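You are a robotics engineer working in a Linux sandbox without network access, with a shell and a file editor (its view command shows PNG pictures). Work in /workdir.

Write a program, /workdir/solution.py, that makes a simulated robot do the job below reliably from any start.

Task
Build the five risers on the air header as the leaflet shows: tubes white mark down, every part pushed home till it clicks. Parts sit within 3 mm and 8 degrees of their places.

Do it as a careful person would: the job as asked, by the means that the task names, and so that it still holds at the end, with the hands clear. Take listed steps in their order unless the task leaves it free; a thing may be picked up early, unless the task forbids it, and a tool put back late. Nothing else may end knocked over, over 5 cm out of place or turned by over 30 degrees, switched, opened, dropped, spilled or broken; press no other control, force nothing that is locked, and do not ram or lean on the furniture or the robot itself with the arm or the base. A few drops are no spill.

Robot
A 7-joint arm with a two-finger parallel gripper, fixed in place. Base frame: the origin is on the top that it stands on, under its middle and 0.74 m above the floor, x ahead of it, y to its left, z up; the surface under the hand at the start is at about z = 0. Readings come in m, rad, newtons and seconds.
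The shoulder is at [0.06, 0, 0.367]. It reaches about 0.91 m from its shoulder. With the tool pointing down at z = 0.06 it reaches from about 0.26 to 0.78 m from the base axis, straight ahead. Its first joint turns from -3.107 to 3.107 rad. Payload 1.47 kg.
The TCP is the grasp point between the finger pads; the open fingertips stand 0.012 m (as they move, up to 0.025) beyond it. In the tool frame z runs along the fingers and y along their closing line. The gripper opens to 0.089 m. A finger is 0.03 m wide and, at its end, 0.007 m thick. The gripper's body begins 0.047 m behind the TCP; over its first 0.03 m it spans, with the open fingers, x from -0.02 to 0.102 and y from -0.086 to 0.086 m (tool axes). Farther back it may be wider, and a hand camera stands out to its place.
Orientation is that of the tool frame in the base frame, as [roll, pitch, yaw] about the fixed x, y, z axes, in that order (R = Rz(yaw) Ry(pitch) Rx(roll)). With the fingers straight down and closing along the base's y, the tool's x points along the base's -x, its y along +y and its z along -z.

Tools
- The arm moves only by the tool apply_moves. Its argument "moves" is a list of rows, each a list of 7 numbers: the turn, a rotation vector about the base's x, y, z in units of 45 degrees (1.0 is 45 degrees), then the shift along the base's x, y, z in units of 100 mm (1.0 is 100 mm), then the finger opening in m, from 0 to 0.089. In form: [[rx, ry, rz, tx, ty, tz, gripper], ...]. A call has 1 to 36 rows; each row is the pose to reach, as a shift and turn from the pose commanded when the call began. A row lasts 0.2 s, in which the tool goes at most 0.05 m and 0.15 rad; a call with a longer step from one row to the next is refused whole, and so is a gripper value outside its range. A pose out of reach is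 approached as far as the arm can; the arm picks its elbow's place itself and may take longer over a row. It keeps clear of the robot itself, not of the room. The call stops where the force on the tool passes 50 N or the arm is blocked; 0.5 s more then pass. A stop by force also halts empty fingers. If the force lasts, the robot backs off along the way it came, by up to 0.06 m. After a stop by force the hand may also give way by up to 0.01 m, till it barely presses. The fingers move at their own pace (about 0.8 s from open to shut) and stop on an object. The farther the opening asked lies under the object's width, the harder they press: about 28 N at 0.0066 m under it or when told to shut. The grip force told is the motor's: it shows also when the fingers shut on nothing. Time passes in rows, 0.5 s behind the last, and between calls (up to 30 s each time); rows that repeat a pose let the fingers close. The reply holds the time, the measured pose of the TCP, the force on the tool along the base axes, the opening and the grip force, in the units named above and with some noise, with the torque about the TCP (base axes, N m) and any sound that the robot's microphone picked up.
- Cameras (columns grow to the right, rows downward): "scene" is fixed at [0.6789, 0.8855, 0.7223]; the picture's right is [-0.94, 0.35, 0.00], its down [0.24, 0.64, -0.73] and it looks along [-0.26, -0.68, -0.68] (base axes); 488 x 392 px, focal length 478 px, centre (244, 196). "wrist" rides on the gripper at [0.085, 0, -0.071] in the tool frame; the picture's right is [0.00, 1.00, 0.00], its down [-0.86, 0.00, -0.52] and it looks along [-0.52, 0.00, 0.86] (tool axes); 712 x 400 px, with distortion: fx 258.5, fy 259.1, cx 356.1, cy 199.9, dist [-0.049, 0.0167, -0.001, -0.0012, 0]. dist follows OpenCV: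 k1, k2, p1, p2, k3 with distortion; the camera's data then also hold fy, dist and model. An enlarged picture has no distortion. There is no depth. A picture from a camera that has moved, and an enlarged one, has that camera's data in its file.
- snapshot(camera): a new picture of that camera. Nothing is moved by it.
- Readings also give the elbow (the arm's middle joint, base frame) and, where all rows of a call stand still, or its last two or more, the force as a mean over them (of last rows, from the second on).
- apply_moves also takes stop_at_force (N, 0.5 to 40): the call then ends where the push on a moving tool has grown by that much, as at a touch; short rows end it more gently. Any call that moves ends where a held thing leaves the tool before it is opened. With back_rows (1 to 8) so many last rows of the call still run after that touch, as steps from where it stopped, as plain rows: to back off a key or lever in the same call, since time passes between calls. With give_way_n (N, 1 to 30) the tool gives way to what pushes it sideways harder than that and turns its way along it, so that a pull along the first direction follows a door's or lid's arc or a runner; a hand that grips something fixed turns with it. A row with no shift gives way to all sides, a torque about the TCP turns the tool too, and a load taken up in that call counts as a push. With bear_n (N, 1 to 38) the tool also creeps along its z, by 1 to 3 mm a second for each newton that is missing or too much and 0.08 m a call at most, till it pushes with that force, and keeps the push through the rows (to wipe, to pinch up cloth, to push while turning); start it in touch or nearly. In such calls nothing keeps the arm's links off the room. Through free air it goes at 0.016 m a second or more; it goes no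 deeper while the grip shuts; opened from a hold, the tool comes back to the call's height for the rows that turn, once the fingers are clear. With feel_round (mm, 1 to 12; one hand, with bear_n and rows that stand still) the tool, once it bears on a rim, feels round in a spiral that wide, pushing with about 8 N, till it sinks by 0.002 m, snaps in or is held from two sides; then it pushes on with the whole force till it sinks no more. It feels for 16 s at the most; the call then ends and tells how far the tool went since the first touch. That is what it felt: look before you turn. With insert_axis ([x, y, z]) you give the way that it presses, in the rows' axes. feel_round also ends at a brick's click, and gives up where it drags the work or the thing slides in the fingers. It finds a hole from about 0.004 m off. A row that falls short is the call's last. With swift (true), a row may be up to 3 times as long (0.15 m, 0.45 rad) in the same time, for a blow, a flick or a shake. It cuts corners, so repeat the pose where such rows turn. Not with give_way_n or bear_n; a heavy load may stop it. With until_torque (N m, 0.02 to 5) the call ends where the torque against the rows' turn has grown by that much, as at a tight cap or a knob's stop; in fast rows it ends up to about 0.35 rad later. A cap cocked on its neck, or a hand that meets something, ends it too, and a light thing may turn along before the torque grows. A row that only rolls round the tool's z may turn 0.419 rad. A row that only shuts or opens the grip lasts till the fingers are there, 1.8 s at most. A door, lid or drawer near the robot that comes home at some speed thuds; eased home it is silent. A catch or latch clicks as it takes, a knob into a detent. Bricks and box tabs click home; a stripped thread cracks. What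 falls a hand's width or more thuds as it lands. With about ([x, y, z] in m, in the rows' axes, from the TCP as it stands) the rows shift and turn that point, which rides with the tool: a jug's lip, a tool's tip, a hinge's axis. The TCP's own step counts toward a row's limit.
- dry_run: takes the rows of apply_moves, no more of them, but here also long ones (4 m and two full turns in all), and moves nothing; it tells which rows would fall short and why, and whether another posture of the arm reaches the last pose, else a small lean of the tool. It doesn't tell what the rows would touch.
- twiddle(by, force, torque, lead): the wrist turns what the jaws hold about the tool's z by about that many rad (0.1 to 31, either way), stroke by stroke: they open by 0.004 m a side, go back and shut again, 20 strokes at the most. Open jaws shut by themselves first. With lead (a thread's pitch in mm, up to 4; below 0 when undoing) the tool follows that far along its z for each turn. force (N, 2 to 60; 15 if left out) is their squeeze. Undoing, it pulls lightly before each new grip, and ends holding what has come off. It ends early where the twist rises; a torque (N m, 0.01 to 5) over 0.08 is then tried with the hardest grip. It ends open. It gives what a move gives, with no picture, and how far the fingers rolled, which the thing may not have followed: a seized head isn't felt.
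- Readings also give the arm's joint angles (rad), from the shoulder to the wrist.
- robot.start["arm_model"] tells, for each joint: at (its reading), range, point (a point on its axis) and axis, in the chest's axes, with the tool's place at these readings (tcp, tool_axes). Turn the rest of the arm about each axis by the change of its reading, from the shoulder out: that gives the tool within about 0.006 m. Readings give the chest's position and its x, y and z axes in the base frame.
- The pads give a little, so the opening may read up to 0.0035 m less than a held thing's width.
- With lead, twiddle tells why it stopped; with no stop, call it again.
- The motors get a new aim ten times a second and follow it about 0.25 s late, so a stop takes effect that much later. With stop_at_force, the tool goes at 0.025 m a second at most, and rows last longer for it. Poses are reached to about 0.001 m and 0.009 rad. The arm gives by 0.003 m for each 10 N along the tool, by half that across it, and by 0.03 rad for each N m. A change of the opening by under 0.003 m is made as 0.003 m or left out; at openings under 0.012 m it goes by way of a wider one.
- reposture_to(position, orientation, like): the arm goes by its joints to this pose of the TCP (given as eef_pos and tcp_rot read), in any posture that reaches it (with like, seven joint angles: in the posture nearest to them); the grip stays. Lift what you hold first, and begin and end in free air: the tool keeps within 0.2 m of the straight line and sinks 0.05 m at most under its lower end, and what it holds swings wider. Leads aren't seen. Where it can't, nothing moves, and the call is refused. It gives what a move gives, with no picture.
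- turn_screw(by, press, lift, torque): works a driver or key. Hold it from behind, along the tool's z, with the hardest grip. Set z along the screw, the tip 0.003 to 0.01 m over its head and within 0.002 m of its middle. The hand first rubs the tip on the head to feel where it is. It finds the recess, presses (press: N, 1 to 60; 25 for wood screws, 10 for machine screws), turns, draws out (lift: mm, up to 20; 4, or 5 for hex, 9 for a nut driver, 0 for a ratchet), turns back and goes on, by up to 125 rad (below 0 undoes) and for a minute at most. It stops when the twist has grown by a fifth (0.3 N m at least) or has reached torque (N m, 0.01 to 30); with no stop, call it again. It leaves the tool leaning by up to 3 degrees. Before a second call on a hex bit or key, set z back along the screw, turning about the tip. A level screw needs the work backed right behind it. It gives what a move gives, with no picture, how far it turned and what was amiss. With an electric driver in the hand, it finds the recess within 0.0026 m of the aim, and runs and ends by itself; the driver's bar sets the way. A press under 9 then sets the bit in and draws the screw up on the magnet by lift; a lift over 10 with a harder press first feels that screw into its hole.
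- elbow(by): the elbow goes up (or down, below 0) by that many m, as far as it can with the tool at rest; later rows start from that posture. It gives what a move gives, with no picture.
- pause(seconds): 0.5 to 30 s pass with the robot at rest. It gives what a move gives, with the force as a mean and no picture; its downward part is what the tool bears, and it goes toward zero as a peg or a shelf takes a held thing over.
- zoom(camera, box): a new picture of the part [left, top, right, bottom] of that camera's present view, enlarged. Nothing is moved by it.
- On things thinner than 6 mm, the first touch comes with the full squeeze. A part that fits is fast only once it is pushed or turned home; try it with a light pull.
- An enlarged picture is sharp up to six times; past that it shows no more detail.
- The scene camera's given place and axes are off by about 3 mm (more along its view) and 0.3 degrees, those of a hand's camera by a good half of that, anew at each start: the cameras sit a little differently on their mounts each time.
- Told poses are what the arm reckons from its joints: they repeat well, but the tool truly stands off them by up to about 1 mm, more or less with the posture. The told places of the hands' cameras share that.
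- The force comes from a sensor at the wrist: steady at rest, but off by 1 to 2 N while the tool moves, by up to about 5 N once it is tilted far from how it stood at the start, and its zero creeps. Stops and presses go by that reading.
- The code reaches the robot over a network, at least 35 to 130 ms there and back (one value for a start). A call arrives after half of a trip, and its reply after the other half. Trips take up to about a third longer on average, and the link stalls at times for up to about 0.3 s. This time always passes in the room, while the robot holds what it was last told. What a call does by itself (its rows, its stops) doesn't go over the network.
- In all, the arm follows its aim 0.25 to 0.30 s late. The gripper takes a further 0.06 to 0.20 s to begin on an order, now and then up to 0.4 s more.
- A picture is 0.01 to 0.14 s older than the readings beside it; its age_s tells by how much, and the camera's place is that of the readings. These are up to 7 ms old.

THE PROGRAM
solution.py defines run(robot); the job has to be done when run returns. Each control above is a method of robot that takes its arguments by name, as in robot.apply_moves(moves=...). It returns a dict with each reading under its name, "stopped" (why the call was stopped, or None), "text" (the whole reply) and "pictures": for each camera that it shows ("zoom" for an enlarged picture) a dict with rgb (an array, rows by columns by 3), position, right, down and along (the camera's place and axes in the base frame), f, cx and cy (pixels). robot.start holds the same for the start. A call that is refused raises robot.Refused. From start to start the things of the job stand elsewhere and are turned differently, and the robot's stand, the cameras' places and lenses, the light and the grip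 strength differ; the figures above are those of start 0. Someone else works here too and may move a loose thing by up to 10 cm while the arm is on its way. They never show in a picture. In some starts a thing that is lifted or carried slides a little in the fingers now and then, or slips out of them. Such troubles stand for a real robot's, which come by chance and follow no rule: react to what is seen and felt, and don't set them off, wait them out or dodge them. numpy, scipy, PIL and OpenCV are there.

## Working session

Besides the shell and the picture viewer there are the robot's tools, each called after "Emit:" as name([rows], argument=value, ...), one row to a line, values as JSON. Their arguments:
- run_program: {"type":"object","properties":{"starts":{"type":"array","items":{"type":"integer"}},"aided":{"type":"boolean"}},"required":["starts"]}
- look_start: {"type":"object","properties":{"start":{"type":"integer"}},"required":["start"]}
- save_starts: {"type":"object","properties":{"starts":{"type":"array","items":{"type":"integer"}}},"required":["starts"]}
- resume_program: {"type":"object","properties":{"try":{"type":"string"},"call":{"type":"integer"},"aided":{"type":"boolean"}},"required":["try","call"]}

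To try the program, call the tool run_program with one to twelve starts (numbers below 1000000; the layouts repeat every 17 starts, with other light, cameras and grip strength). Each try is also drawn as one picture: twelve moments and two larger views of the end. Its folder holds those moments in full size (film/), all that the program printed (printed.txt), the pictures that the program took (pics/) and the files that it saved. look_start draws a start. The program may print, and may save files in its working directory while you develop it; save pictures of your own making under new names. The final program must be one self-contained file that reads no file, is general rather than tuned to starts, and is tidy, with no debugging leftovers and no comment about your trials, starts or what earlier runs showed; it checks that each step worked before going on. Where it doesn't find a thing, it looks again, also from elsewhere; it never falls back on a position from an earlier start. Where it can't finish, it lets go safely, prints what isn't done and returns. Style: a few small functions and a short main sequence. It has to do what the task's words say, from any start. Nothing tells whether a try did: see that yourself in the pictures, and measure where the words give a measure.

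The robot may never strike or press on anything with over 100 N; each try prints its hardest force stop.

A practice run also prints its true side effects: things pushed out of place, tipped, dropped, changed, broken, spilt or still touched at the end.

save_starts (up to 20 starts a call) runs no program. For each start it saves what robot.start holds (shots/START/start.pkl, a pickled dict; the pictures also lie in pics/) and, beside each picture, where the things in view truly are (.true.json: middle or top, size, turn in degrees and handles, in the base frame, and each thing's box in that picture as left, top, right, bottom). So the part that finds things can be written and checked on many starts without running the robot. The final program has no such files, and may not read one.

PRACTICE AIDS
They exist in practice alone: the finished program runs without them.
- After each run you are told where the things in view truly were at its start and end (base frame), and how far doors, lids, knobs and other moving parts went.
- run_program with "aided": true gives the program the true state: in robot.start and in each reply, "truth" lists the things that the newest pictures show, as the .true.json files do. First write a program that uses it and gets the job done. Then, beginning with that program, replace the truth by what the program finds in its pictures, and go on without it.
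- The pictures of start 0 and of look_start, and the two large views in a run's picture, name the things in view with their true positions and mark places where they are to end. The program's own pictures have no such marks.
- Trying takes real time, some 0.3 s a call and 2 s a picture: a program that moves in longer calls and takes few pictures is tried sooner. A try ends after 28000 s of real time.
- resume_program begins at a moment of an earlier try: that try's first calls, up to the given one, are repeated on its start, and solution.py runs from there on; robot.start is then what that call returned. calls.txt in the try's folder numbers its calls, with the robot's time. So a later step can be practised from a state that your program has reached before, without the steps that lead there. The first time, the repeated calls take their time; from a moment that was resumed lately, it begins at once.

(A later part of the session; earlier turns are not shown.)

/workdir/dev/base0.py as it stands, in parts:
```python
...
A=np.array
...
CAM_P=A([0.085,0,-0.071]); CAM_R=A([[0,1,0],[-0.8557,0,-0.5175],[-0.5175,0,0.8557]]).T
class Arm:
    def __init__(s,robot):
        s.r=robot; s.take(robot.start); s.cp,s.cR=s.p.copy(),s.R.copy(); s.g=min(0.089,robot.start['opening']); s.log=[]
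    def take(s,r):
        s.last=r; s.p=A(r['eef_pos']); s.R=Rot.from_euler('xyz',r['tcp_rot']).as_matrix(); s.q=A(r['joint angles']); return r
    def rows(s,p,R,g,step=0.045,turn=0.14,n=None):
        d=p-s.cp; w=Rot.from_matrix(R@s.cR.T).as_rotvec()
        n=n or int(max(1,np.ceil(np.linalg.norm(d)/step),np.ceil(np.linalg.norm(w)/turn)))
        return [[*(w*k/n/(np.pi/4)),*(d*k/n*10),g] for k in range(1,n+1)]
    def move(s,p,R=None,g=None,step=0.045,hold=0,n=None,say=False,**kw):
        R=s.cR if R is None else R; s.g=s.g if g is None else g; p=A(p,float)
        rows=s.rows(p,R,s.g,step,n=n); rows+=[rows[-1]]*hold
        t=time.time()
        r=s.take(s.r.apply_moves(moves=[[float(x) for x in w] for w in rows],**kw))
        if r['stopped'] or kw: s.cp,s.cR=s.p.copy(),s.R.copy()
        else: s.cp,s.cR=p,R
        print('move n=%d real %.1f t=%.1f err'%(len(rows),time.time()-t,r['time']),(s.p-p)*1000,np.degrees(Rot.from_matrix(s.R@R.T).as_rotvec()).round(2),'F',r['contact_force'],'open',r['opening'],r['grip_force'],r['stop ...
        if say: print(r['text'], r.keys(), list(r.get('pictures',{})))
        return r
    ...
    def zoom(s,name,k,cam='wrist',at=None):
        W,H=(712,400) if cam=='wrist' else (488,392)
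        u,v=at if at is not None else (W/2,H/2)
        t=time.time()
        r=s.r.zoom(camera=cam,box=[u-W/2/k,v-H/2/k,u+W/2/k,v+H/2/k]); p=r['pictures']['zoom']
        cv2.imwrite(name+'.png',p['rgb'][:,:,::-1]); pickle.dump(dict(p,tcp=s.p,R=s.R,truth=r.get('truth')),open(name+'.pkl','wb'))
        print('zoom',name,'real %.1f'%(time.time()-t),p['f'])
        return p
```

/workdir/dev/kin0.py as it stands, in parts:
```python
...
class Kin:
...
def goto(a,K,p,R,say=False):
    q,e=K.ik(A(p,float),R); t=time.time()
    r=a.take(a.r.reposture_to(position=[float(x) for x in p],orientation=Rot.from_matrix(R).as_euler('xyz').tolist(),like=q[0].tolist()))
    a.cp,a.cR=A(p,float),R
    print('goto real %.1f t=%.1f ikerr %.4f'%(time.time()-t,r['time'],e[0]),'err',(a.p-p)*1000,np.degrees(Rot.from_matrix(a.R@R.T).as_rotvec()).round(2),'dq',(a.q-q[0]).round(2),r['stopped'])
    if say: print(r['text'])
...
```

Emit:
run_program(starts=[0])

```text
start 0: the program ran to its end; ended at 61 s after 41 calls; force stops 0; side effects: none; picture: runs/005_start0/film.png
truly, at the start (base frame, m): short blue tube middle [0.688, 0.46, 0.031], turned -135.0 degrees; green-banded check valve middle [0.327, -0.12, 0.01], turned -107.0 degrees; short blue tube middle [0.66, 0.432, 0.031], turned -135.0 degrees; push-in gauge middle [0.517, 0.035, 0.022], turned 122.0 degrees; long blue tube middle [0.752, 0.397, 0.044], turned -135.0 degrees; red-handled valve middle [0.208, 0.069, 0.012], turned 88.0 degrees; short blue tube middle [0.631, 0.404, 0.031], turned -135.0 degrees; push-in coupler middle [0.393, -0.063, 0.01], turned 157.0 degrees; yellow dust plug middle [0.602, 0.171, 0.01], turned 108.0 degrees; long blue tube middle [0.723, 0.368, 0.044], turned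 -135.0 degrees; black end cap middle [0.433, 0.269, 0.01], turned -111.0 degrees; long blue tube middle [0.695, 0.34, 0.044], turned -135.0 degrees; red-handled valve middle [0.254, 0.114, 0.01], turned 11.0 degrees; short blue tube middle [0.72, 0.429, 0.031], turned -135.0 degrees; push-in coupler middle [0.265, -0.065, 0.02], turned 131.0 degrees; yellow dust plug middle [0.312, -0.177, 0.01], turned 116.0 degrees
truly, at the end (base frame, m): short blue tube middle [0.688, 0.46, 0.031], turned -135.0 degrees; green-banded check valve middle [0.327, -0.12, 0.01], turned -107.0 degrees; short blue tube middle [0.66, 0.432, 0.031], turned -135.0 degrees; push-in gauge middle [0.517, 0.035, 0.022], turned 122.0 degrees; long blue tube middle [0.752, 0.397, 0.044], turned -135.0 degrees; red-handled valve middle [0.208, 0.069, 0.012], turned 88.0 degrees; short blue tube middle [0.631, 0.404, 0.031], turned -135.0 degrees; push-in coupler middle [0.393, -0.063, 0.01], turned 157.0 degrees; yellow dust plug middle [0.602, 0.171, 0.01], turned 108.0 degrees; long blue tube middle [0.723, 0.368, 0.044], turned -135.0 degrees; black end cap middle [0.433, 0.269, 0.01], turned -111.0 degrees; long blue tube middle [0.695, 0.34, 0.044], turned -135.0 degrees; red-handled valve middle [0.254, 0.114, 0.01], turned 11.0 degrees; short blue tube middle [0.72, 0.429, 0.031], turned -135.0 degrees; push-in coupler middle [0.265, -0.065, 0.02], turned 131.0 degrees; short blue tube middle [0.692, 0.4, 0.031], turned -135.0 degrees

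goto real 1.4 t=19.2 ikerr 0.2374 err [-0.2 -0.5  0.2] [-0.16 -0.07 -0.12] dq [-1.22  0.39  1.22  0.16 -1.31 -0.61  0.07] None
move n=5 real 0.6 t=20.9 err [-0.2 -0.3  0.2] [-0.16 -0.07 -0.12] F [-0.4, 0.1, -0.2] open 0.0888 0.0 None
zoom g_side_89 real 0.5 1432.5
move n=5 real 0.7 t=23.1 err [-0.2 -0.3  0.2] [-0.16 -0.07 -0.23] F [-0.6, -0.1, 0.1] open 0.03 0.0 None
zoom g_side_30 real 0.3 1432.5
zoom g_side_all real 0.3 620.8
goto real 1.8 t=28.4 ikerr 0.0000 err [-0.1  0.1  0.1] [ 0.11 -0.06 -0.12] dq [-0.02  0.    0.02  0.    0.   -0.01 -0.  ] None
move n=5 real 0.8 t=30.6 err [-0.1  0.1 -0.1] [ 0.11 -0.06 -0.12] F [-0.4, 0.2, -0.1] open 0.0888 0.1 None
zoom g_front_89 real 0.3 1432.5
move n=5 real 0.8 t=33.1 err [-0.1  0.1 -0.1] [ 0.11 -0.06 -0.12] F [-0.7, -0.1, -0.3] open 0.0499 0.1 None
zoom g_front_50 real 0.3 1432.5
move n=5 real 0.6 t=35.2 err [-0.1  0.1 -0.2] [ 0.11 -0.06 -0.12] F [-0.5, -0.2, -0.1] open 0.03 0.1 None
zoom g_front_30 real 0.3 1432.5
zoom g_front_all real 0.3 620.8
move n=5 real 0.6 t=37.3 err [-0.1  0.2 -0.2] [ 0.11 -0.06 -0.12] F [-0.7, 0.1, 0.0] open 0.012 0.1 None
zoom g_front_12 real 0.3 1432.5
move n=5 real 0.7 t=39.4 err [-0.1  0.1 -0.3] [ 0.11 -0.06 -0.12] F [-0.4, -0.1, -0.2] open 0.0 22.8 None
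zoom g_front_0 real 0.3 1432.5
move n=5 real 0.7 t=41.7 err [-0.1  0.2 -0.3] [ 0.11 -0.06 -0.12] F [-0.5, 0.1, -0.3] open 0.03 0.0 None
zoom w_30 real 0.6 250.5
goto real 0.9 t=44.4 ikerr 0.0000 err [-0.1931 -0.3137 -0.125 ] [0.05 0.14 0.23] dq [ 0.04 -0.   -0.05  0.    0.02  0.   -0.02] None
move n=2 real 0.4 t=45.4 err [ 0.6069 -0.1137 -0.225 ] [0.05 0.14 0.11] F [0.0, 0.1, 0.1] open 0.03 0.0 None
zoom hdr0 real 0.5 397.6
goto real 0.8 t=47.9 ikerr 0.0000 err [-0.4863  0.4069 -0.425 ] [-0.32 -0.12  0.13] dq [-0.06  0.    0.07 -0.   -0.02  0.    0.02] None
move n=2 real 0.4 t=49.0 err [-0.0863 -0.3931 -0.025 ] [-0.01  0.02 -0.1 ] F [-0.3, -0.2, 0.1] open 0.03 0.1 None
zoom hdr1 real 0.5 397.6
goto real 1.3 t=53.1 ikerr 0.0000 err [-0.5137  0.2931 -0.425 ] [-0.01  0.03 -0.13] dq [ 0.06 -0.   -0.07  0.    0.01 -0.   -0.01] None
move n=2 real 0.4 t=54.1 err [-0.0137  0.4931  0.275 ] [ 0.03 -0.09  0.1 ] F [0.0, 0.1, -0.4] open 0.03 0.2 None
zoom hdr2 real 0.4 397.6
goto real 1.7 t=59.4 ikerr 0.0000 err [ 0.3047 -0.3088 -0.325 ] [0.12 0.08 0.1 ] dq [-0.08  0.    0.08 -0.   -0.   -0.   -0.  ] None
move n=2 real 0.4 t=60.5 err [ 0.1047 -0.4088  0.275 ] [ 0.16  0.19 -0.02] F [-0.2, 0.1, 0.1] open 0.03 0.1 None
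zoom hdr3 real 0.5 397.6
```

```bash
cd /workdir/runs/005_start0; head -32 printed.txt | cut -c1-200; python3 -c "
import cv2,numpy as np
a=[cv2.imread('g_'+n+'.png') for n in ['side_89','side_30','side_all','front_89','front_30','front_all','front_50','front_12','front_0']]
cv2.imwrite('/workdir/tmp/a.png',np.vstack([np.hstack(a[i:i+3]) for i in range(0,9,3)]))"
```

```text
move n=4 real 0.6 t=1.6 err [0.2 0.6 0. ] [-0.11  0.    0.  ] F [-0.2, -0.4, 0.1] open 0.0888 0.0 None
goto real 1.3 t=5.1 ikerr 0.0000 err [ 0.6  0.5 -0.4] [-0.06  0.22  0.06] dq [-0.06  0.01  0.06 -0.    0.01  0.   -0.  ] None
time: 5.1
eef_pos: [0.4506, 0.2005, 0.2996]
tcp_rot: [-3.141, 0.004, 0.401]
contact_force: [-0.3, -0.2, 0.2]
torque: [0.03, -0.05, 0.0]
opening: 0.0888
grip_force: 0.1
joint angles: [0.417, -0.068, 0.056, 2.199, 0.005, 1.014, 0.07]
elbow: [0.088, 0.016, 0.6631]
chest position: [0.0, -0.0001, 0.3668]
chest axes: [[1.0, 0.0, 0.0], [0.0, 1.0, 0.0], [0.0, 0.0, 1.0]]
[ 0.417 -0.068  0.056  2.199  0.005  1.014  0.07 ] [[-0.0001 -0.0003 -0.0003]]
move n=3 real 0.5 t=6.3 err [0.6 0.3 0.3] [-0.06  0.22 -0.06] F [-0.2, 0.1, 0.3] open 0.0888 0.0 None
[ 0.412  0.094  0.063  2.328 -0.007  0.723  0.08 ] [[-0.0003  0.0004 -0.0002]]
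move n=3 real 0.4 t=7.5 err [0.4 0.1 0.6] [-0.03  0.3  -0.06] F [0.0, -0.3, 0.4] open 0.0888 0.1 None
[ 0.4    0.354 -0.014  1.963  0.009  0.827 -0.017] [[0.0006 0.0001 0.0003]]
move n=3 real 0.4 t=8.7 err [ 0.5 -0.  -0.3] [-0.12  0.2  -0.23] F [-0.2, -0.1, -0.1] open 0.0888 0.0 None
[ 0.522  0.49   0.031  1.758 -0.019  0.897  0.164] [[ 0.     -0.0003 -0.0002]]
move n=4 real 0.5 t=10.1 err [-0.5 -0.3 -0.3] [ 0.08  0.04 -0.11] F [-0.2, -0.2, 0.1] open 0.0888 0.0 None
[0.456 0.089 0.017 2.337 0.    0.716 0.075] [[-0.0002 -0.0004 -0.0001]]
move n=3 real 0.5 t=11.3 err [-0.1 -0.4  0.2] [ 0.03  0.01 -0.11] F [-0.2, -0.2, -0.2] open 0.0888 0.0 None
[ 0.449 -0.075  0.023  2.204  0.003  1.012  0.072] [[ 0.0001 -0.0003  0.0003]]
move n=11 real 0.9 t=14.1 err [-0.  -0.5 -0.3] [-0.01  0.12 -0.11] F [-0.1, -0.2, 0.0] open 0.0888 0.1 None
[ 0.449 -0.072  0.023  2.203  0.003  1.012  0.072]
goto real 0.3 t=15.0 ikerr 0.0000 err [ 0.  -0.5 -0.3] [-0.01  0.12 -0.11] dq [-0.03  0.    0.02 -0.    0.    0.   -0.  ] None
goto real 1.4 t=19.2 ikerr 0.2374 err [-0.2 -0.5  0.2] [-0.16 -0.07 -0.12] dq [-1.22  0.39  1.22  0.16 -1.31 -0.61  0.07] None
move n=5 real 0.6 t=20.9 err [-0.2 -0.3  0.2] [-0.16 -0.07 -0.12] F [-0.4, 0.1, -0.2] open 0.0888 0.0 None
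zoom g_side_89 real 0.5 1432.5
move n=5 real 0.7 t=23.1 err [-0.2 -0.3  0.2] [-0.16 -0.07 -0.23] F [-0.6, -0.1, 0.1] open 0.03 0.0 None
zoom g_side_30 real 0.3 1432.5
```

View /workdir/tmp/a.png

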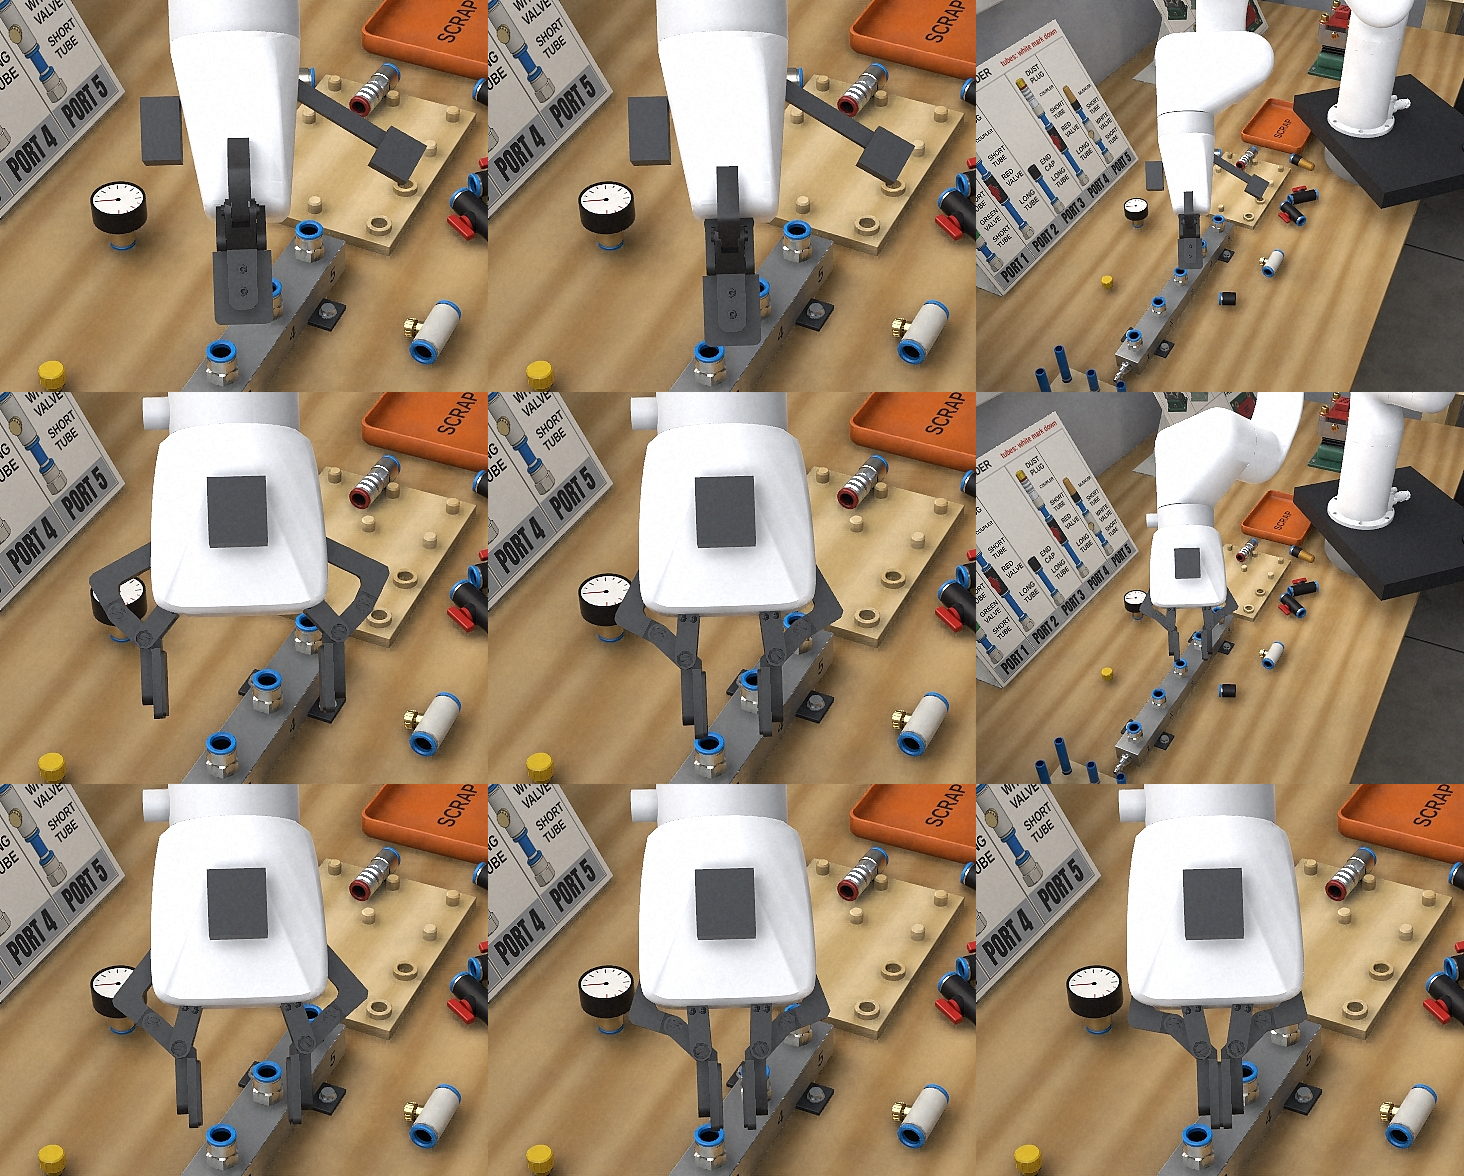

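```bash
cd /workdir; cat dev/base0.py > tmp/h.py; cat >> tmp/h.py <<'E'
from scipy.optimize import least_squares
obs=[];ims=[]
for k in range(4):
    p=pickle.load(open(f'runs/005_start0/hdr{k}.pkl','rb')); im=p['rgb'].astype(float); ims.append(p['rgb'][:,:,::-1])
    b=((im[...,2]-im[...,0])/(im.sum(2)/3+20)>0.5).astype(np.uint8)
    cs,h=cv2.findContours(b,cv2.RETR_CCOMP,cv2.CHAIN_APPROX_NONE)
    for c,hh in zip(cs,h[0]):
        if hh[3]<0 and hh[2]>=0 and len(c)>40:
            e=cv2.fitEllipse(c); u,v=e[0]; d=p['along']+(u+.5-p['cx'])/p['f']*p['right']+(v+.5-p['cy'])/p['f']*p['down']
            X=p['position']+d*(0.05-p['position'][2])/d[2]
            print(k,np.round(e[0],1),np.round(e[1],1),X)
            j=round(((X[0]-.5)+(X[1]-.21))/np.sqrt(2)/.07)
            if abs((X[0]-.5)-(X[1]-.21))<.03 and abs(j)<3: obs.append((j,u+.5,v+.5,p))
    R=p['R']; print('cam in tool',R.T@(p['position']-p['tcp']),R.T@p['along'],R.T@p['right'])
def res(x,cal):
    r=[]
    for j,u,v,p in obs:
        X=A([x[0]+j*x[3]*np.cos(x[4]),x[1]+j*x[3]*np.sin(x[4]),x[2]]); C=np.c_[p['right'],p['down'],p['along']]
        c=C.T@(X-p['position'])
        if cal: c=Rot.from_rotvec(x[8:11]).apply(c)+x[5:8]
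        r+=[p['cx']+p['f']*c[0]/c[2]-u,p['cy']+p['f']*c[1]/c[2]-v]
    return r+list(x[5:8]/.002*.5)+list(x[8:]/.003*.5)
for cal in (0,1):
    s=least_squares(res,[.5,.21,.05,.07,.78,0,0,0,0,0,0],args=(cal,),x_scale=.001); print(s.x,np.round(s.fun,1))
cv2.imwrite('tmp/a.png',np.vstack([np.hstack(ims[:2]),np.hstack(ims[2:])]))
E
python3 tmp/h.py
```

```text
0 [374.5 277.1] [22.6 29.2] [0.4418 0.1759 0.05  ]
0 [259.6 216. ] [16.2 25.5] [0.4696 0.264  0.05  ]
0 [324.6 201.7] [28.6 33. ] [0.4926 0.2267 0.05  ]
0 [259.5 103.3] [35.7 39.7] [0.5435 0.2775 0.05  ]
cam in tool [ 0.0858  0.0002 -0.0713] [-0.5171  0.0014  0.8558] [ 0.0003  1.     -0.0013]
1 [169.  262.2] [22.6 30.9] [0.3934 0.1206 0.05  ]
1 [254.2 222.5] [26.5 32.4] [0.4445 0.1717 0.05  ]
1 [350.9 176.6] [29.8 32.9] [0.4951 0.2229 0.05  ]
1 [461.9 124.4] [33.1 37.2] [0.5455 0.2736 0.05  ]
1 [129.5  70.5] [19.8 37.2] [0.3649 0.2492 0.05  ]
1 [591.2  64. ] [34.4 45.7] [0.5959 0.324  0.05  ]
cam in tool [ 0.0846  0.0011 -0.0714] [-0.5178  0.0016  0.8555] [ 0.0013  1.     -0.0009]
2 [ 36.1 336.8] [27.2 80.2] [0.7051 0.4102 0.05  ]
2 [181.8 298.1] [20.3 28.9] [0.5974 0.3317 0.05  ]
2 [399.4 249.4] [12.3 24. ] [0.4592 0.2403 0.05  ]
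2 [353.  223.4] [26.1 31.1] [0.4959 0.2292 0.05  ]
2 [456.2 178.4] [29.  34.6] [0.4455 0.1784 0.05  ]
2 [574.8 126.5] [31.  41.3] [0.3954 0.1276 0.05  ]
cam in tool [ 0.0854 -0.0006 -0.0715] [-0.5149 -0.0002  0.8572] [0.0005 1.     0.0004]
3 [554.  264.9] [21.5 30.7] [0.5985 0.3251 0.05  ]
3 [679.1 274.5] [25.2 85.3] [0.6364 0.409  0.05  ]
3 [469.4 228.7] [25.  31.5] [0.5483 0.2744 0.05  ]
3 [373.9 187. ] [28.8 32.2] [0.4977 0.224  0.05  ]
3 [264.6 139.6] [32.3 35.7] [0.4472 0.1734 0.05  ]
3 [137.7  85.1] [34.1 43.9] [0.3966 0.1223 0.05  ]
cam in tool [ 0.0845  0.0005 -0.0711] [-0.5193 -0.0001  0.8545] [0.0015 1.     0.001 ]
[0.4953 0.2255 0.0546 0.07   0.7867 0.     0.     0.     0.     0.     0.    ] [ 2.2  0.3  2.5  0.8  3.2  1.9  2.6 -0.9  1.9 -0.6  1.6  0.1  1.8  0.2  2.2 -0.2  3.1 -1.2  2.5 -0.2  2.7  0.1  3.4  0.5  1.6 -0.   1.8 -0.4  1.5 -0.3  1.5 -0.3  2.5 -0.3  0.   0.   0.   0.   0.
  0. ]
[ 0.4957  0.2258  0.0528  0.0706  0.7857 -0.0005  0.0002  0.0001 -0.0029 -0.0037 -0.0021] [ 0.1  0.1  0.2  0.3  0.4  0.8  0.3 -0.3  0.1 -0.4  0.  -0.   0.2 -0.1  0.3 -0.6 -0.2 -0.3 -0.4 -0.  -0.2 -0.   0.   0.2 -0.2  0.2  0.1 -0.1 -0.3  0.1 -0.4  0.1 -0.1 -0.1 -0.1  0.1  0.  -0.5 -0.6
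 -0.4]
```

```bash
cd /workdir; python3 - <<'E'
s=open('dev/base0.py').read()
s=s.replace("if r['stopped'] or kw: s.cp","if r['stopped'] or kw or 'short' in r['text']: s.cp")
s=s.replace("""        print('move n=%d real""","""        extra=[l for l in r['text'].split('\\n') if l.split(':')[0] not in ('time','eef_pos','tcp_rot','contact_force','torque','opening','grip_force','joint angles','elbow','chest position','chest axes',"joints allow a turn about the tool's z of")]
        log('move t=%.1f p'%r['time'],(s.p*1000).round(1),'err',((s.p-p)*1000).round(1),np.degrees(Rot.from_matrix(s.R@R.T).as_rotvec()).round(1),'F',r['contact_force'],'T',r['torque'],'open',r['opening'],r['grip_force'],extra)
        if 0: print('move n=%d real""")
s=s.replace("        print('zoom',name","        if 0: print('zoom',name")
s=s.replace("class Arm:","def log(*a): print(*a,file=open('log.txt','a'))\nclass Arm:")
open('dev/base0.py','w').write(s)
s=open('dev/kin0.py').read()
s=s.replace("print('goto real %.1f t=%.1f ikerr %.4f'%(time.time()-t,r['time'],e[0]),'err',(a.p-p)*1000,np.degrees(Rot.from_matrix(a.R@R.T).as_rotvec()).round(2),'dq',(a.q-q[0]).round(2),r['stopped'])","log('goto ikerr %.4f'%e[0],r['stopped'])")
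s+='''
def tilted(az,tilt,cam_up=True):
    z=A([np.cos(az)*np.sin(tilt),np.sin(az)*np.sin(tilt),-np.cos(tilt)]); y=A([np.sin(az),-np.cos(az),0])*(1 if cam_up else -1)
    return np.c_[np.cross(y,z),y,z]
def szoom(a,name,P,k=6):
    sc=a.r.start['pictures']['scene']; d=A(P)-sc['position']; z=d@sc['along']
    return a.zoom(name,k,'scene',(sc['cx']+sc['f']*(d@sc['right'])/z,sc['cy']+sc['f']*(d@sc['down'])/z))
def port(i): return A([.4957,.2258,.054])+(3-i)*.07*A([.7071,.7071,0])
def rack(x,y,z=0): return A([.7233,.3685,z])+x*A([-.7071,-.7071,0])+y*A([.7071,-.7071,0])
'''
open('dev/kin0.py','w').write(s)
E
cat dev/base0.py dev/kin0.py > solution.py; cat >> solution.py <<'E'
def run(robot):
    a=Arm(robot);K=Kin(robot.start); up=A([0,0,1.])
    a.move(a.p+[0,0.15,0.08])
    for k,(T,top,pt,tilt,off) in enumerate([(rack(.04,-.09),.057,5,0,0),(rack(.04,-.045),.057,1,.6,0),(rack(.04,0),.083,4,.6,.0015),(rack(0,0),.083,2,.6,.003)]):
        log('--- tube',k)
        R=tilted(np.pi/4,tilt); G=T+up*(top-.012)-R[:,2]*.014
        goto(a,K,G+up*.1-A([.03,.03,0]),R); a.move(G+up*.04,g=.03); a.move(G,hold=1); a.move(G,g=0,hold=3); a.move(G+up*.07)
        a.zoom(f'w{k}',1.5,at=(356,266))
        P=port(pt)+(G-T)-up*.005+A([-.7071,.7071,0])*off
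        a.move(P+up*.06); a.move(P+up*.003,hold=2); szoom(a,f's{k}a',port(pt)+up*.02)
        for d in range(0,30,2):
            a.move(P-up*d*.001,hold=2)
            if a.last['contact_force'][2]>35 or a.last['stopped']: break
        szoom(a,f's{k}b',port(pt)+up*.02)
        a.move(a.p+up*.002,hold=2)
        a.move(a.cp,g=.035,hold=2); a.move(a.cp+up*.06)
        szoom(a,f's{k}c',port(pt)+up*.02)
E
```

```text
(no output)
```

Emit:
run_program(starts=[0])

```text
start 0: the program ran to its end; ended at 143 s after 117 calls; force stops 0; side effects: none; picture: runs/006_start0/film.png
truly, at the start (base frame, m): short blue tube middle [0.688, 0.46, 0.031], turned -135.0 degrees; green-banded check valve middle [0.327, -0.12, 0.01], turned -107.0 degrees; short blue tube middle [0.66, 0.432, 0.031], turned -135.0 degrees; push-in gauge middle [0.517, 0.035, 0.022], turned 122.0 degrees; long blue tube middle [0.752, 0.397, 0.044], turned -135.0 degrees; red-handled valve middle [0.208, 0.069, 0.012], turned 88.0 degrees; short blue tube middle [0.631, 0.404, 0.031], turned -135.0 degrees; push-in coupler middle [0.393, -0.063, 0.01], turned 157.0 degrees; yellow dust plug middle [0.602, 0.171, 0.01], turned 108.0 degrees; long blue tube middle [0.723, 0.368, 0.044], turned -135.0 degrees; black end cap middle [0.433, 0.269, 0.01], turned -111.0 degrees; long blue tube middle [0.695, 0.34, 0.044], turned -135.0 degrees; red-handled valve middle [0.254, 0.114, 0.01], turned 11.0 degrees; short blue tube middle [0.72, 0.429, 0.031], turned -135.0 degrees; push-in coupler middle [0.265, -0.065, 0.02], turned 131.0 degrees; yellow dust plug middle [0.312, -0.177, 0.01], turned 116.0 degrees
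truly, at the end (base frame, m): short blue tube middle [0.688, 0.46, 0.031], turned -135.0 degrees; green-banded check valve middle [0.327, -0.12, 0.01], turned -107.0 degrees; short blue tube middle [0.66, 0.432, 0.031], turned -135.0 degrees; push-in gauge middle [0.517, 0.035, 0.022], turned 122.0 degrees; long blue tube middle [0.752, 0.397, 0.044], turned -135.0 degrees; red-handled valve middle [0.208, 0.069, 0.012], turned 88.0 degrees; short blue tube middle [0.396, 0.127, 0.063], turned -139.0 degrees; yellow dust plug middle [0.602, 0.171, 0.01], turned 108.0 degrees; long blue tube middle [0.544, 0.276, 0.076], turned -133.0 degrees; black end cap middle [0.433, 0.269, 0.01], turned -111.0 degrees; long blue tube middle [0.445, 0.177, 0.075], turned -135.0 degrees; red-handled valve middle [0.254, 0.114, 0.01], turned 11.0 degrees; short blue tube middle [0.72, 0.429, 0.031], turned -135.0 degrees; push-in coupler middle [0.265, -0.065, 0.02], turned 131.0 degrees; short blue tube middle [0.692, 0.4, 0.031], turned -135.0 degrees; white flow valve middle [0.338, 0.216, 0.009], turned -46.0 degrees
```

```bash
cd /workdir/runs/006_start0; cut -c1-230 log.txt | awk 'NR<=27 || NR>=53' | sed 's/move t=//; s/  */ /g' | cut -c1-190; python3 -c "
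import cv2,numpy as np
a=[cv2.imread(n+'.png')[:,100:400] for n in ['s0b','s1b','s2b','s3b']]
b=[cv2.resize(cv2.imread(n+'.png'),(600,337)) for n in ['w0','w1']]
cv2.imwrite('/workdir/tmp/a.png',np.vstack([np.hstack(a),np.hstack(b)]))"
```

```text
1.6 p [448.6 36. 424.2] err [0.2 0.6 0. ] [-0.1 0. 0. ] F [-0.2, -0.4, 0.1] T [0.06, -0.04, 0.0] open 0.0888 0.0 []
--- tube 0
goto ikerr 0.0000 None
6.9 p [631.4 403.6 99.1] err [ 0. -0.3 0.1] [-0.2 -0.2 0. ] F [-0.3, -0.2, 0.4] T [0.03, -0.05, 0.0] open 0.03 0.0 []
8.8 p [630.9 403.7 57.3] err [-0.5 -0.2 -1.7] [ 0.1 -0.1 -0. ] F [0.1, 0.0, 0.0] T [0.0, 0.01, 0.0] open 0.03 0.0 []
11.4 p [631.3 403.5 58.4] err [-0.1 -0.4 -0.6] [ 0.1 -0.1 -0. ] F [0.1, 0.1, 0.4] T [0.02, 0.0, 0.0] open 0.0127 27.8 ['mean force: [-0.05, 0.07, 0.45]']
13.2 p [632. 403.5 128.8] err [ 0.6 -0.4 -0.2] [ 0.1 -0.1 -0. ] F [-0.4, 0.0, 0.0] T [0.0, -0.05, 0.0] open 0.0127 27.8 []
16.5 p [397.4 127.2 168. ] err [0.7 0.4 0. ] [ 0.1 -0.1 0.1] F [-0.3, 0.0, 0.0] T [0.0, -0.06, 0.0] open 0.0127 28.1 []
17.9 p [397.2 126.8 111.4] err [ 0.5 -0. 0.4] [ 0.1 -0.1 -0. ] F [-0.5, 0.2, -0.2] T [-0.04, -0.08, 0.0] open 0.0127 28.1 ['mean force: [-0.11, 0.33, -0.39]']
20.0 p [397.3 127.1 108.5] err [0.6 0.3 0.5] [ 0.1 -0.1 -0. ] F [-0.4, -0.2, -0.2] T [0.03, -0.06, 0.0] open 0.0127 28.3 ['mean force: [-0.29, -0.1, -0.03]']
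21.2 p [396.3 126.6 106.3] err [-0.4 -0.2 0.3] [ 0.1 -0.1 -0. ] F [-0.3, 0.0, 0.2] T [0.0, -0.05, 0.0] open 0.0127 27.3 ['mean force: [-0.18, -0.01, 0.16]']
22.4 p [396.3 126.5 104.2] err [-0.4 -0.3 0.2] [ 0.1 -0.1 -0. ] F [-0.2, 0.1, 0.3] T [-0.01, -0.03, 0.0] open 0.0127 27.8 ['mean force: [-0.13, -0.01, 0.2]']
23.6 p [396.1 126.7 103.4] err [-0.6 -0.1 1.4] [ 0.1 -0. 0.1] F [-1.8, -0.2, 3.6] T [0.02, 0.01, -0.01] open 0.0127 27.8 ['mean force: [-1.62, -0.17, 3.53]']
24.8 p [396.3 126.8 103.4] err [-0.4 -0. 3.4] [0.1 0.2 0.1] F [-4.7, -0.1, 9.0] T [-0.07, 0.18, -0.01] open 0.0127 28.2 ['mean force: [-4.84, -0.4, 9.19]']
26.0 p [396.2 126.9 103.4] err [-0.5 0.1 5.4] [-0. 0.1 -0. ] F [-5.6, -1.5, 13.9] T [-0.12, 0.16, -0.03] open 0.0127 27.9 ['mean force: [-5.52, -1.64, 13.91]']
27.2 p [396.3 127. 103.4] err [-0.4 0.2 7.4] [-0. 0.1 -0. ] F [-7.4, -2.2, 19.2] T [-0.16, 0.23, -0.03] open 0.0127 27.7 ['mean force: [-7.35, -2.41, 19.17]']
28.4 p [396.1 126.8 93.8] err [-0.6 -0. -0.2] [ 0.2 -0.1 0.1] F [-1.2, 1.4, 0.1] T [0.05, -0.05, 0.01] open 0.0127 28.0 ['mean force: [-0.7, 0.91, 0.1]']
29.7 p [396.2 126.9 91.7] err [-0.5 0.1 -0.3] [ 0.1 -0. -0. ] F [-1.0, 0.6, 0.2] T [-0.06, -0.05, -0.01] open 0.0127 27.8 ['mean force: [-0.95, 0.67, 0.08]']
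30.9 p [396.5 127.2 90.8] err [-0.2 0.4 0.8] [ 0.1 -0. -0. ] F [-1.5, 0.0, 2.8] T [-0.03, 0.01, 0.0] open 0.0127 28.6 ['mean force: [-1.36, 0.07, 2.38]']
32.1 p [396.5 127.3 90.8] err [-0.2 0.5 2.8] [0.1 0.1 0. ] F [-2.6, -0.5, 5.7] T [-0.03, 0.03, -0.01] open 0.0127 27.9 ['mean force: [-2.55, -0.42, 5.65]']
33.3 p [396.6 127.4 90.7] err [-0.1 0.6 4.7] [0.1 0.1 0. ] F [-4.5, -0.8, 10.8] T [-0.11, 0.1, -0.01] open 0.0127 28.8 ['mean force: [-4.42, -1.08, 11.0]']
34.5 p [396.7 127.5 90.6] err [-0. 0.7 6.6] [-0. 0.1 0. ] F [-6.4, -1.7, 16.5] T [-0.11, 0.19, -0.01] open 0.0127 27.9 ['mean force: [-6.32, -1.75, 16.47]']
35.8 p [396.8 127.6 90.6] err [0.1 0.8 8.6] [0.1 0.2 0. ] F [-8.1, -2.6, 21.8] T [-0.12, 0.27, -0.01] open 0.0127 27.8 ['mean force: [-8.18, -2.54, 21.97]']
37.0 p [397.2 128.1 89.7] err [0.5 1.3 9.7] [0.2 0.1 0.1] F [-8.5, -0.9, 24.9] T [-0.03, 0.29, -0.01] open 0.0127 28.1 ['mean force: [-9.0, -1.06, 25.52]']
38.2 p [397.2 128.2 91.6] err [ 0. 0.1 -0.1] [ 0.1 -0.1 0. ] F [-0.6, -0.1, -0.1] T [0.01, -0.06, -0.01] open 0.0127 27.6 ['mean force: [-0.55, 0.04, 0.04]']
39.9 p [397.2 128.2 91.6] err [ 0. 0.1 -0.1] [ 0.1 -0.1 0. ] F [-0.3, -0.2, 0.3] T [0.02, -0.04, 0.0] open 0.0352 0.0 ['mean force: [-0.47, -0.05, 0.09]']
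40.9 p [397.1 128.1 152.3] err [-0.1 0. 0.6] [ 0.1 -0.1 0.1] F [0.2, -0.4, -0.1] T [0.06, 0.01, -0.01] open 0.0352 0.1 []
73.9 p [588.8 319.5 150.8] err [ 0.1 -0.5 0.6] [-0.1 0. -0.1] F [-0.3, 0.0, -0.4] T [0.01, -0.07, -0.02] open 0.0352 0.0 []
--- tube 2
goto ikerr 0.0000 None
76.7 p [689.3 334.5 122.1] err [-0.1 -0.1 -0.5] [-0.1 0.1 -0.1] F [-0.7, 0.1, 0.2] T [-0.04, -0.06, -0.05] open 0.0304 0.0 []
77.7 p [689.3 335.3 82.4] err [-0.1 0.7 -0.2] [-0.1 0.1 -0. ] F [-0.6, 0.3, -0.1] T [-0.04, -0.08, -0.04] open 0.0304 0.0 []
79.5 p [689.3 334.3 82.4] err [-0.1 -0.3 -0.2] [-0.1 0.1 -0.1] F [-0.7, 0.1, -0.1] T [-0.02, -0.09, -0.04] open 0.0127 27.8 ['mean force: [-0.7, 0.08, -0.25]']
80.7 p [689.7 334.9 152.8] err [0.3 0.3 0.2] [-0.1 0.1 -0.1] F [-0.2, -0.2, 0.1] T [0.0, -0.01, 0.0] open 0.0127 27.8 []
83.5 p [440. 172.6 191.9] err [0.4 0.8 0.3] [-0.1 0.1 -0.1] F [-0.3, 0.4, -0.1] T [-0.06, -0.03, -0.03] open 0.0127 28.1 []
85.1 p [439.9 172.1 134.6] err [0.3 0.3 0. ] [-0.1 0.1 -0.1] F [-0.2, 0.0, 0.2] T [-0.04, 0.0, -0.01] open 0.0127 28.0 ['mean force: [-0.27, 0.01, -0.19]']
87.2 p [439.7 172.2 131.7] err [0.1 0.4 0.1] [-0.1 0.1 -0.1] F [-0.3, 0.3, 0.2] T [-0.07, 0.0, -0.03] open 0.0127 27.8 ['mean force: [-0.18, 0.32, 0.18]']
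88.4 p [439.3 171.4 129.4] err [-0.3 -0.4 -0.2] [-0.1 0. -0.1] F [-0.5, 0.1, 0.0] T [-0.04, -0.06, -0.03] open 0.0127 27.6 ['mean force: [-0.58, 0.21, -0.01]']
89.6 p [440. 171.6 127.4] err [ 0.4 -0.2 -0.2] [-0.2 0.1 -0.1] F [-0.1, -0.6, 0.5] T [-0.09, -0.08, -0.04] open 0.0127 28.0 ['mean force: [-0.38, -0.32, 0.6]']
90.8 p [439.6 171.5 125.5] err [ 0. -0.3 -0.1] [-0.1 0. -0.1] F [-0.1, -0.2, 0.2] T [-0.03, -0.01, -0.01] open 0.0127 27.8 ['mean force: [-0.19, -0.34, 0.16]']
92.1 p [439.5 171.6 123.3] err [-0.1 -0.2 -0.3] [-0.1 0.1 -0.1] F [-0.1, 0.1, 0.2] T [-0.07, 0.0, -0.02] open 0.0127 27.3 ['mean force: [-0.12, 0.04, 0.03]']
93.3 p [439.5 171.7 121.5] err [-0.1 -0.1 -0.1] [-0.1 0.1 -0.1] F [-0.4, 0.1, 0.2] T [-0.04, -0.02, -0.02] open 0.0127 27.8 ['mean force: [-0.34, 0.22, 0.13]']
94.5 p [439.7 171.7 119.1] err [ 0.1 -0.1 -0.5] [-0.1 0.1 -0.1] F [-0.3, 0.0, 0.2] T [-0.04, -0.01, -0.02] open 0.0127 27.5 ['mean force: [-0.28, 0.04, 0.01]']
95.7 p [439.8 171.5 117.1] err [ 0.2 -0.3 -0.5] [-0.1 0. -0.1] F [-0.4, 0.0, 0.4] T [-0.05, -0.01, -0.02] open 0.0127 28.0 ['mean force: [-0.19, 0.06, 0.15]']
96.9 p [439.7 171.7 116.2] err [ 0.1 -0.1 0.6] [-0.1 0.1 -0.1] F [-0.5, 0.4, 0.4] T [-0.1, -0.02, -0.04] open 0.0127 27.8 ['mean force: [-0.41, 0.34, 0.22]']
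98.1 p [439.9 171.5 114.6] err [ 0.3 -0.3 1. ] [-0.1 0. -0.1] F [-0.6, 0.1, 2.7] T [-0.07, -0.06, -0.04] open 0.0127 27.9 ['mean force: [-0.88, 0.0, 2.4]']
99.3 p [440.1 171.5 114.5] err [ 0.5 -0.3 2.9] [-0.1 -0. -0.1] F [-2.1, -0.5, 8.6] T [-0.09, 0.04, -0.05] open 0.0127 28.2 ['mean force: [-2.17, -0.7, 8.61]']
100.5 p [440. 171.6 114.4] err [ 0.4 -0.2 4.8] [-0.2 -0.1 -0.1] F [-2.8, -1.5, 13.3] T [-0.09, 0.04, -0.03] open 0.0127 27.9 ['mean force: [-2.95, -1.42, 13.46]']
101.7 p [439.8 171.5 113.4] err [ 0.2 -0.3 5.8] [-0.1 -0.2 -0. ] F [-4.3, -2.6, 17.3] T [-0.07, 0.1, -0.01] open 0.0127 27.6 ['mean force: [-4.24, -2.65, 16.95]', 'heard: snap']
103.0 p [439.9 171.4 113.4] err [ 0.3 -0.4 7.8] [-0. -0.2 0.1] F [-5.8, -2.9, 22.1] T [-0.03, 0.13, 0.05] open 0.0127 28.1 ['mean force: [-6.35, -2.88, 22.29]']
104.2 p [440.1 171.5 113.3] err [ 0.5 -0.3 9.7] [-0. -0.3 0.1] F [-7.1, -3.7, 26.9] T [-0.01, 0.14, 0.11] open 0.0127 27.8 ['mean force: [-7.26, -3.6, 27.01]']
105.4 p [439.9 171.3 113.4] err [-0.2 -0.2 -1.9] [-0.1 0. 0.1] F [0.0, 0.3, -6.7] T [0.0, -0.14, 0.02] open 0.0127 27.4 ['mean force: [0.81, 0.62, -5.17]']
107.9 p [439.9 171.3 113.3] err [-0.2 -0.2 -2. ] [-0.1 0. -0. ] F [-0.6, 0.1, 0.3] T [-0.04, -0.04, -0.04] open 0.0352 0.1 ['mean force: [-0.65, 0.12, 0.08]']
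109.0 p [439.1 171.1 175.4] err [-1. -0.4 0.1] [-0.1 0.1 0.1] F [-0.3, 0.1, -0.2] T [-0.02, -0.03, -0.02] open 0.0352 0.0 []
--- tube 3
goto ikerr 0.0000 None
112.4 p [717.3 363.1 122. ] err [-0.4 0.2 -0.6] [-0.1 0.2 0.1] F [-0.3, 0.0, -0.2] T [-0.01, -0.03, 0.0] open 0.0304 0.0 []
113.6 p [718. 362.5 83.1] err [ 0.3 -0.4 0.5] [0. 0.1 0. ] F [-0.6, 0.0, 0.1] T [-0.01, -0.06, -0.03] open 0.0304 0.1 []
115.6 p [718. 362.4 83. ] err [ 0.3 -0.5 0.4] [0. 0.1 0. ] F [-0.7, 0.1, 0.1] T [-0.03, -0.08, -0.04] open 0.0127 27.8 ['mean force: [-0.7, 0.15, -0.06]']
116.6 p [717.5 362.5 152.7] err [-0.2 -0.4 0.1] [-0.1 0.2 0.1] F [-0.4, 0.2, -0.2] T [-0.04, -0.04, -0.03] open 0.0127 28.3 []
118.4 p [537.6 272. 190.7] err [ 0.1 0.2 -0.9] [0. 0.1 0.1] F [-0.8, 0.3, 0.3] T [-0.05, -0.07, -0.06] open 0.0127 28.1 []
119.8 p [537.5 271.5 134.5] err [ 0. -0.3 -0.1] [0.1 0.1 0.1] F [-0.8, 0.1, 0.1] T [-0.03, -0.08, -0.04] open 0.0127 27.8 ['mean force: [-0.45, 0.2, 0.26]']
121.1 p [537.2 271.8 131.6] err [-0.3 -0. 0. ] [0. 0.1 0. ] F [-0.5, -0.1, 0.2] T [-0.01, -0.03, -0.01] open 0.0127 27.9 ['mean force: [-0.63, 0.04, 0.1]']
122.3 p [537.7 271.8 129.8] err [ 0.2 -0. 0.2] [0.1 0.1 0.1] F [-0.4, 0.0, 0.7] T [-0.05, -0.08, -0.05] open 0.0127 28.1 ['mean force: [-0.4, 0.04, 0.75]']
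123.5 p [538.1 271.2 129.3] err [ 0.6 -0.6 1.7] [0. 0. 0.1] F [-0.1, -0.8, 3.5] T [-0.06, -0.02, -0.02] open 0.0127 27.9 ['mean force: [-0.35, -0.7, 3.42]']
124.7 p [538.4 270.7 125.8] err [ 0.9 -1.1 0.2] [-0.2 -0.1 0.1] F [1.1, -2.1, 0.8] T [-0.16, -0.14, -0.04] open 0.0127 27.5 ['mean force: [1.08, -1.68, 1.04]']
125.9 p [538.4 271. 124.1] err [ 0.9 -0.8 0.5] [-0.2 -0.1 0.1] F [1.1, -1.8, 0.8] T [-0.21, -0.16, -0.06] open 0.0127 28.2 ['mean force: [1.1, -1.96, 0.93]']
127.1 p [538.1 270.8 121.9] err [ 0.6 -1. 0.3] [-0.1 -0.1 0.1] F [1.6, -1.4, 0.8] T [-0.16, -0.16, -0.05] open 0.0127 28.0 ['mean force: [1.55, -1.21, 0.8]']
128.3 p [538.2 271.1 120.4] err [ 0.7 -0.7 0.8] [-0.2 -0.1 0. ] F [1.9, -2.2, 0.9] T [-0.15, -0.12, -0.02] open 0.0127 28.4 ['mean force: [1.71, -1.93, 1.01]']
129.6 p [538.2 270.8 117.8] err [ 0.7 -1. 0.2] [-0.1 -0.2 0. ] F [1.7, -1.7, 1.2] T [-0.13, -0.16, -0.05] open 0.0127 27.5 ['mean force: [1.61, -1.7, 1.11]']
131.0 p [538.2 271. 116.1] err [ 0.7 -0.8 0.5] [-0.1 -0.2 0. ] F [1.8, -2.2, 1.1] T [-0.16, -0.19, -0.05] open 0.0127 28.1 ['mean force: [1.91, -2.26, 0.98]']
132.2 p [538.3 270.9 115.3] err [ 0.8 -0.9 1.7] [-0.2 -0.1 0. ] F [0.7, -3.2, 4.6] T [-0.17, -0.12, -0.02] open 0.0127 28.1 ['mean force: [0.65, -2.86, 4.42]']
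133.4 p [538.3 270.8 115.3] err [ 0.8 -1. 3.7] [-0.1 -0.2 0.1] F [-0.3, -2.9, 8.3] T [-0.19, -0.11, -0.05] open 0.0127 28.1 ['mean force: [-0.22, -2.96, 7.92]']
134.6 p [538.3 270.9 115.2] err [ 0.8 -0.9 5.6] [-0.1 -0.3 0.1] F [-1.7, -4.0, 12.2] T [-0.21, -0.08, -0.05] open 0.0127 28.3 ['mean force: [-1.48, -4.22, 11.74]']
135.8 p [538.5 270.9 115.2] err [ 1. -0.9 7.6] [-0.1 -0.3 0.1] F [-2.0, -4.1, 14.0] T [-0.24, -0.07, -0.05] open 0.0127 27.3 ['mean force: [-1.93, -4.23, 14.03]']
137.1 p [538.9 271.3 115.1] err [ 1.4 -0.5 9.5] [-0.1 -0.4 0.1] F [-2.4, -4.4, 17.5] T [-0.24, 0.0, -0.04] open 0.0127 28.3 ['mean force: [-2.49, -4.48, 17.42]']
138.3 p [539.3 271.8 114.7] err [ 1.8 -0. 11.1] [-0.1 -0.6 0. ] F [-2.4, -5.0, 20.3] T [-0.23, -0.04, -0.04] open 0.0127 28.1 ['mean force: [-2.64, -5.12, 20.53]']
139.5 p [539.4 271.7 116.8] err [ 0.1 -0.1 0.1] [-0. -0. 0.1] F [0.4, -0.7, -0.3] T [-0.12, -0.17, -0.06] open 0.0127 28.2 ['mean force: [1.21, -0.71, -0.46]']
141.1 p [539.5 271.8 116.7] err [0.2 0. 0. ] [-0. -0. 0.1] F [-0.4, 0.2, 0.1] T [-0.05, -0.03, -0.03] open 0.0352 0.0 ['mean force: [-0.33, 0.17, -0.08]']
143.0 p [539.4 271.7 175.8] err [ 0.1 -0.1 -0.9] [-0.1 0.1 0.1] F [-0.4, 0.4, 0.2] T [-0.07, -0.02, -0.04] open 0.0352 0.1 []
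```

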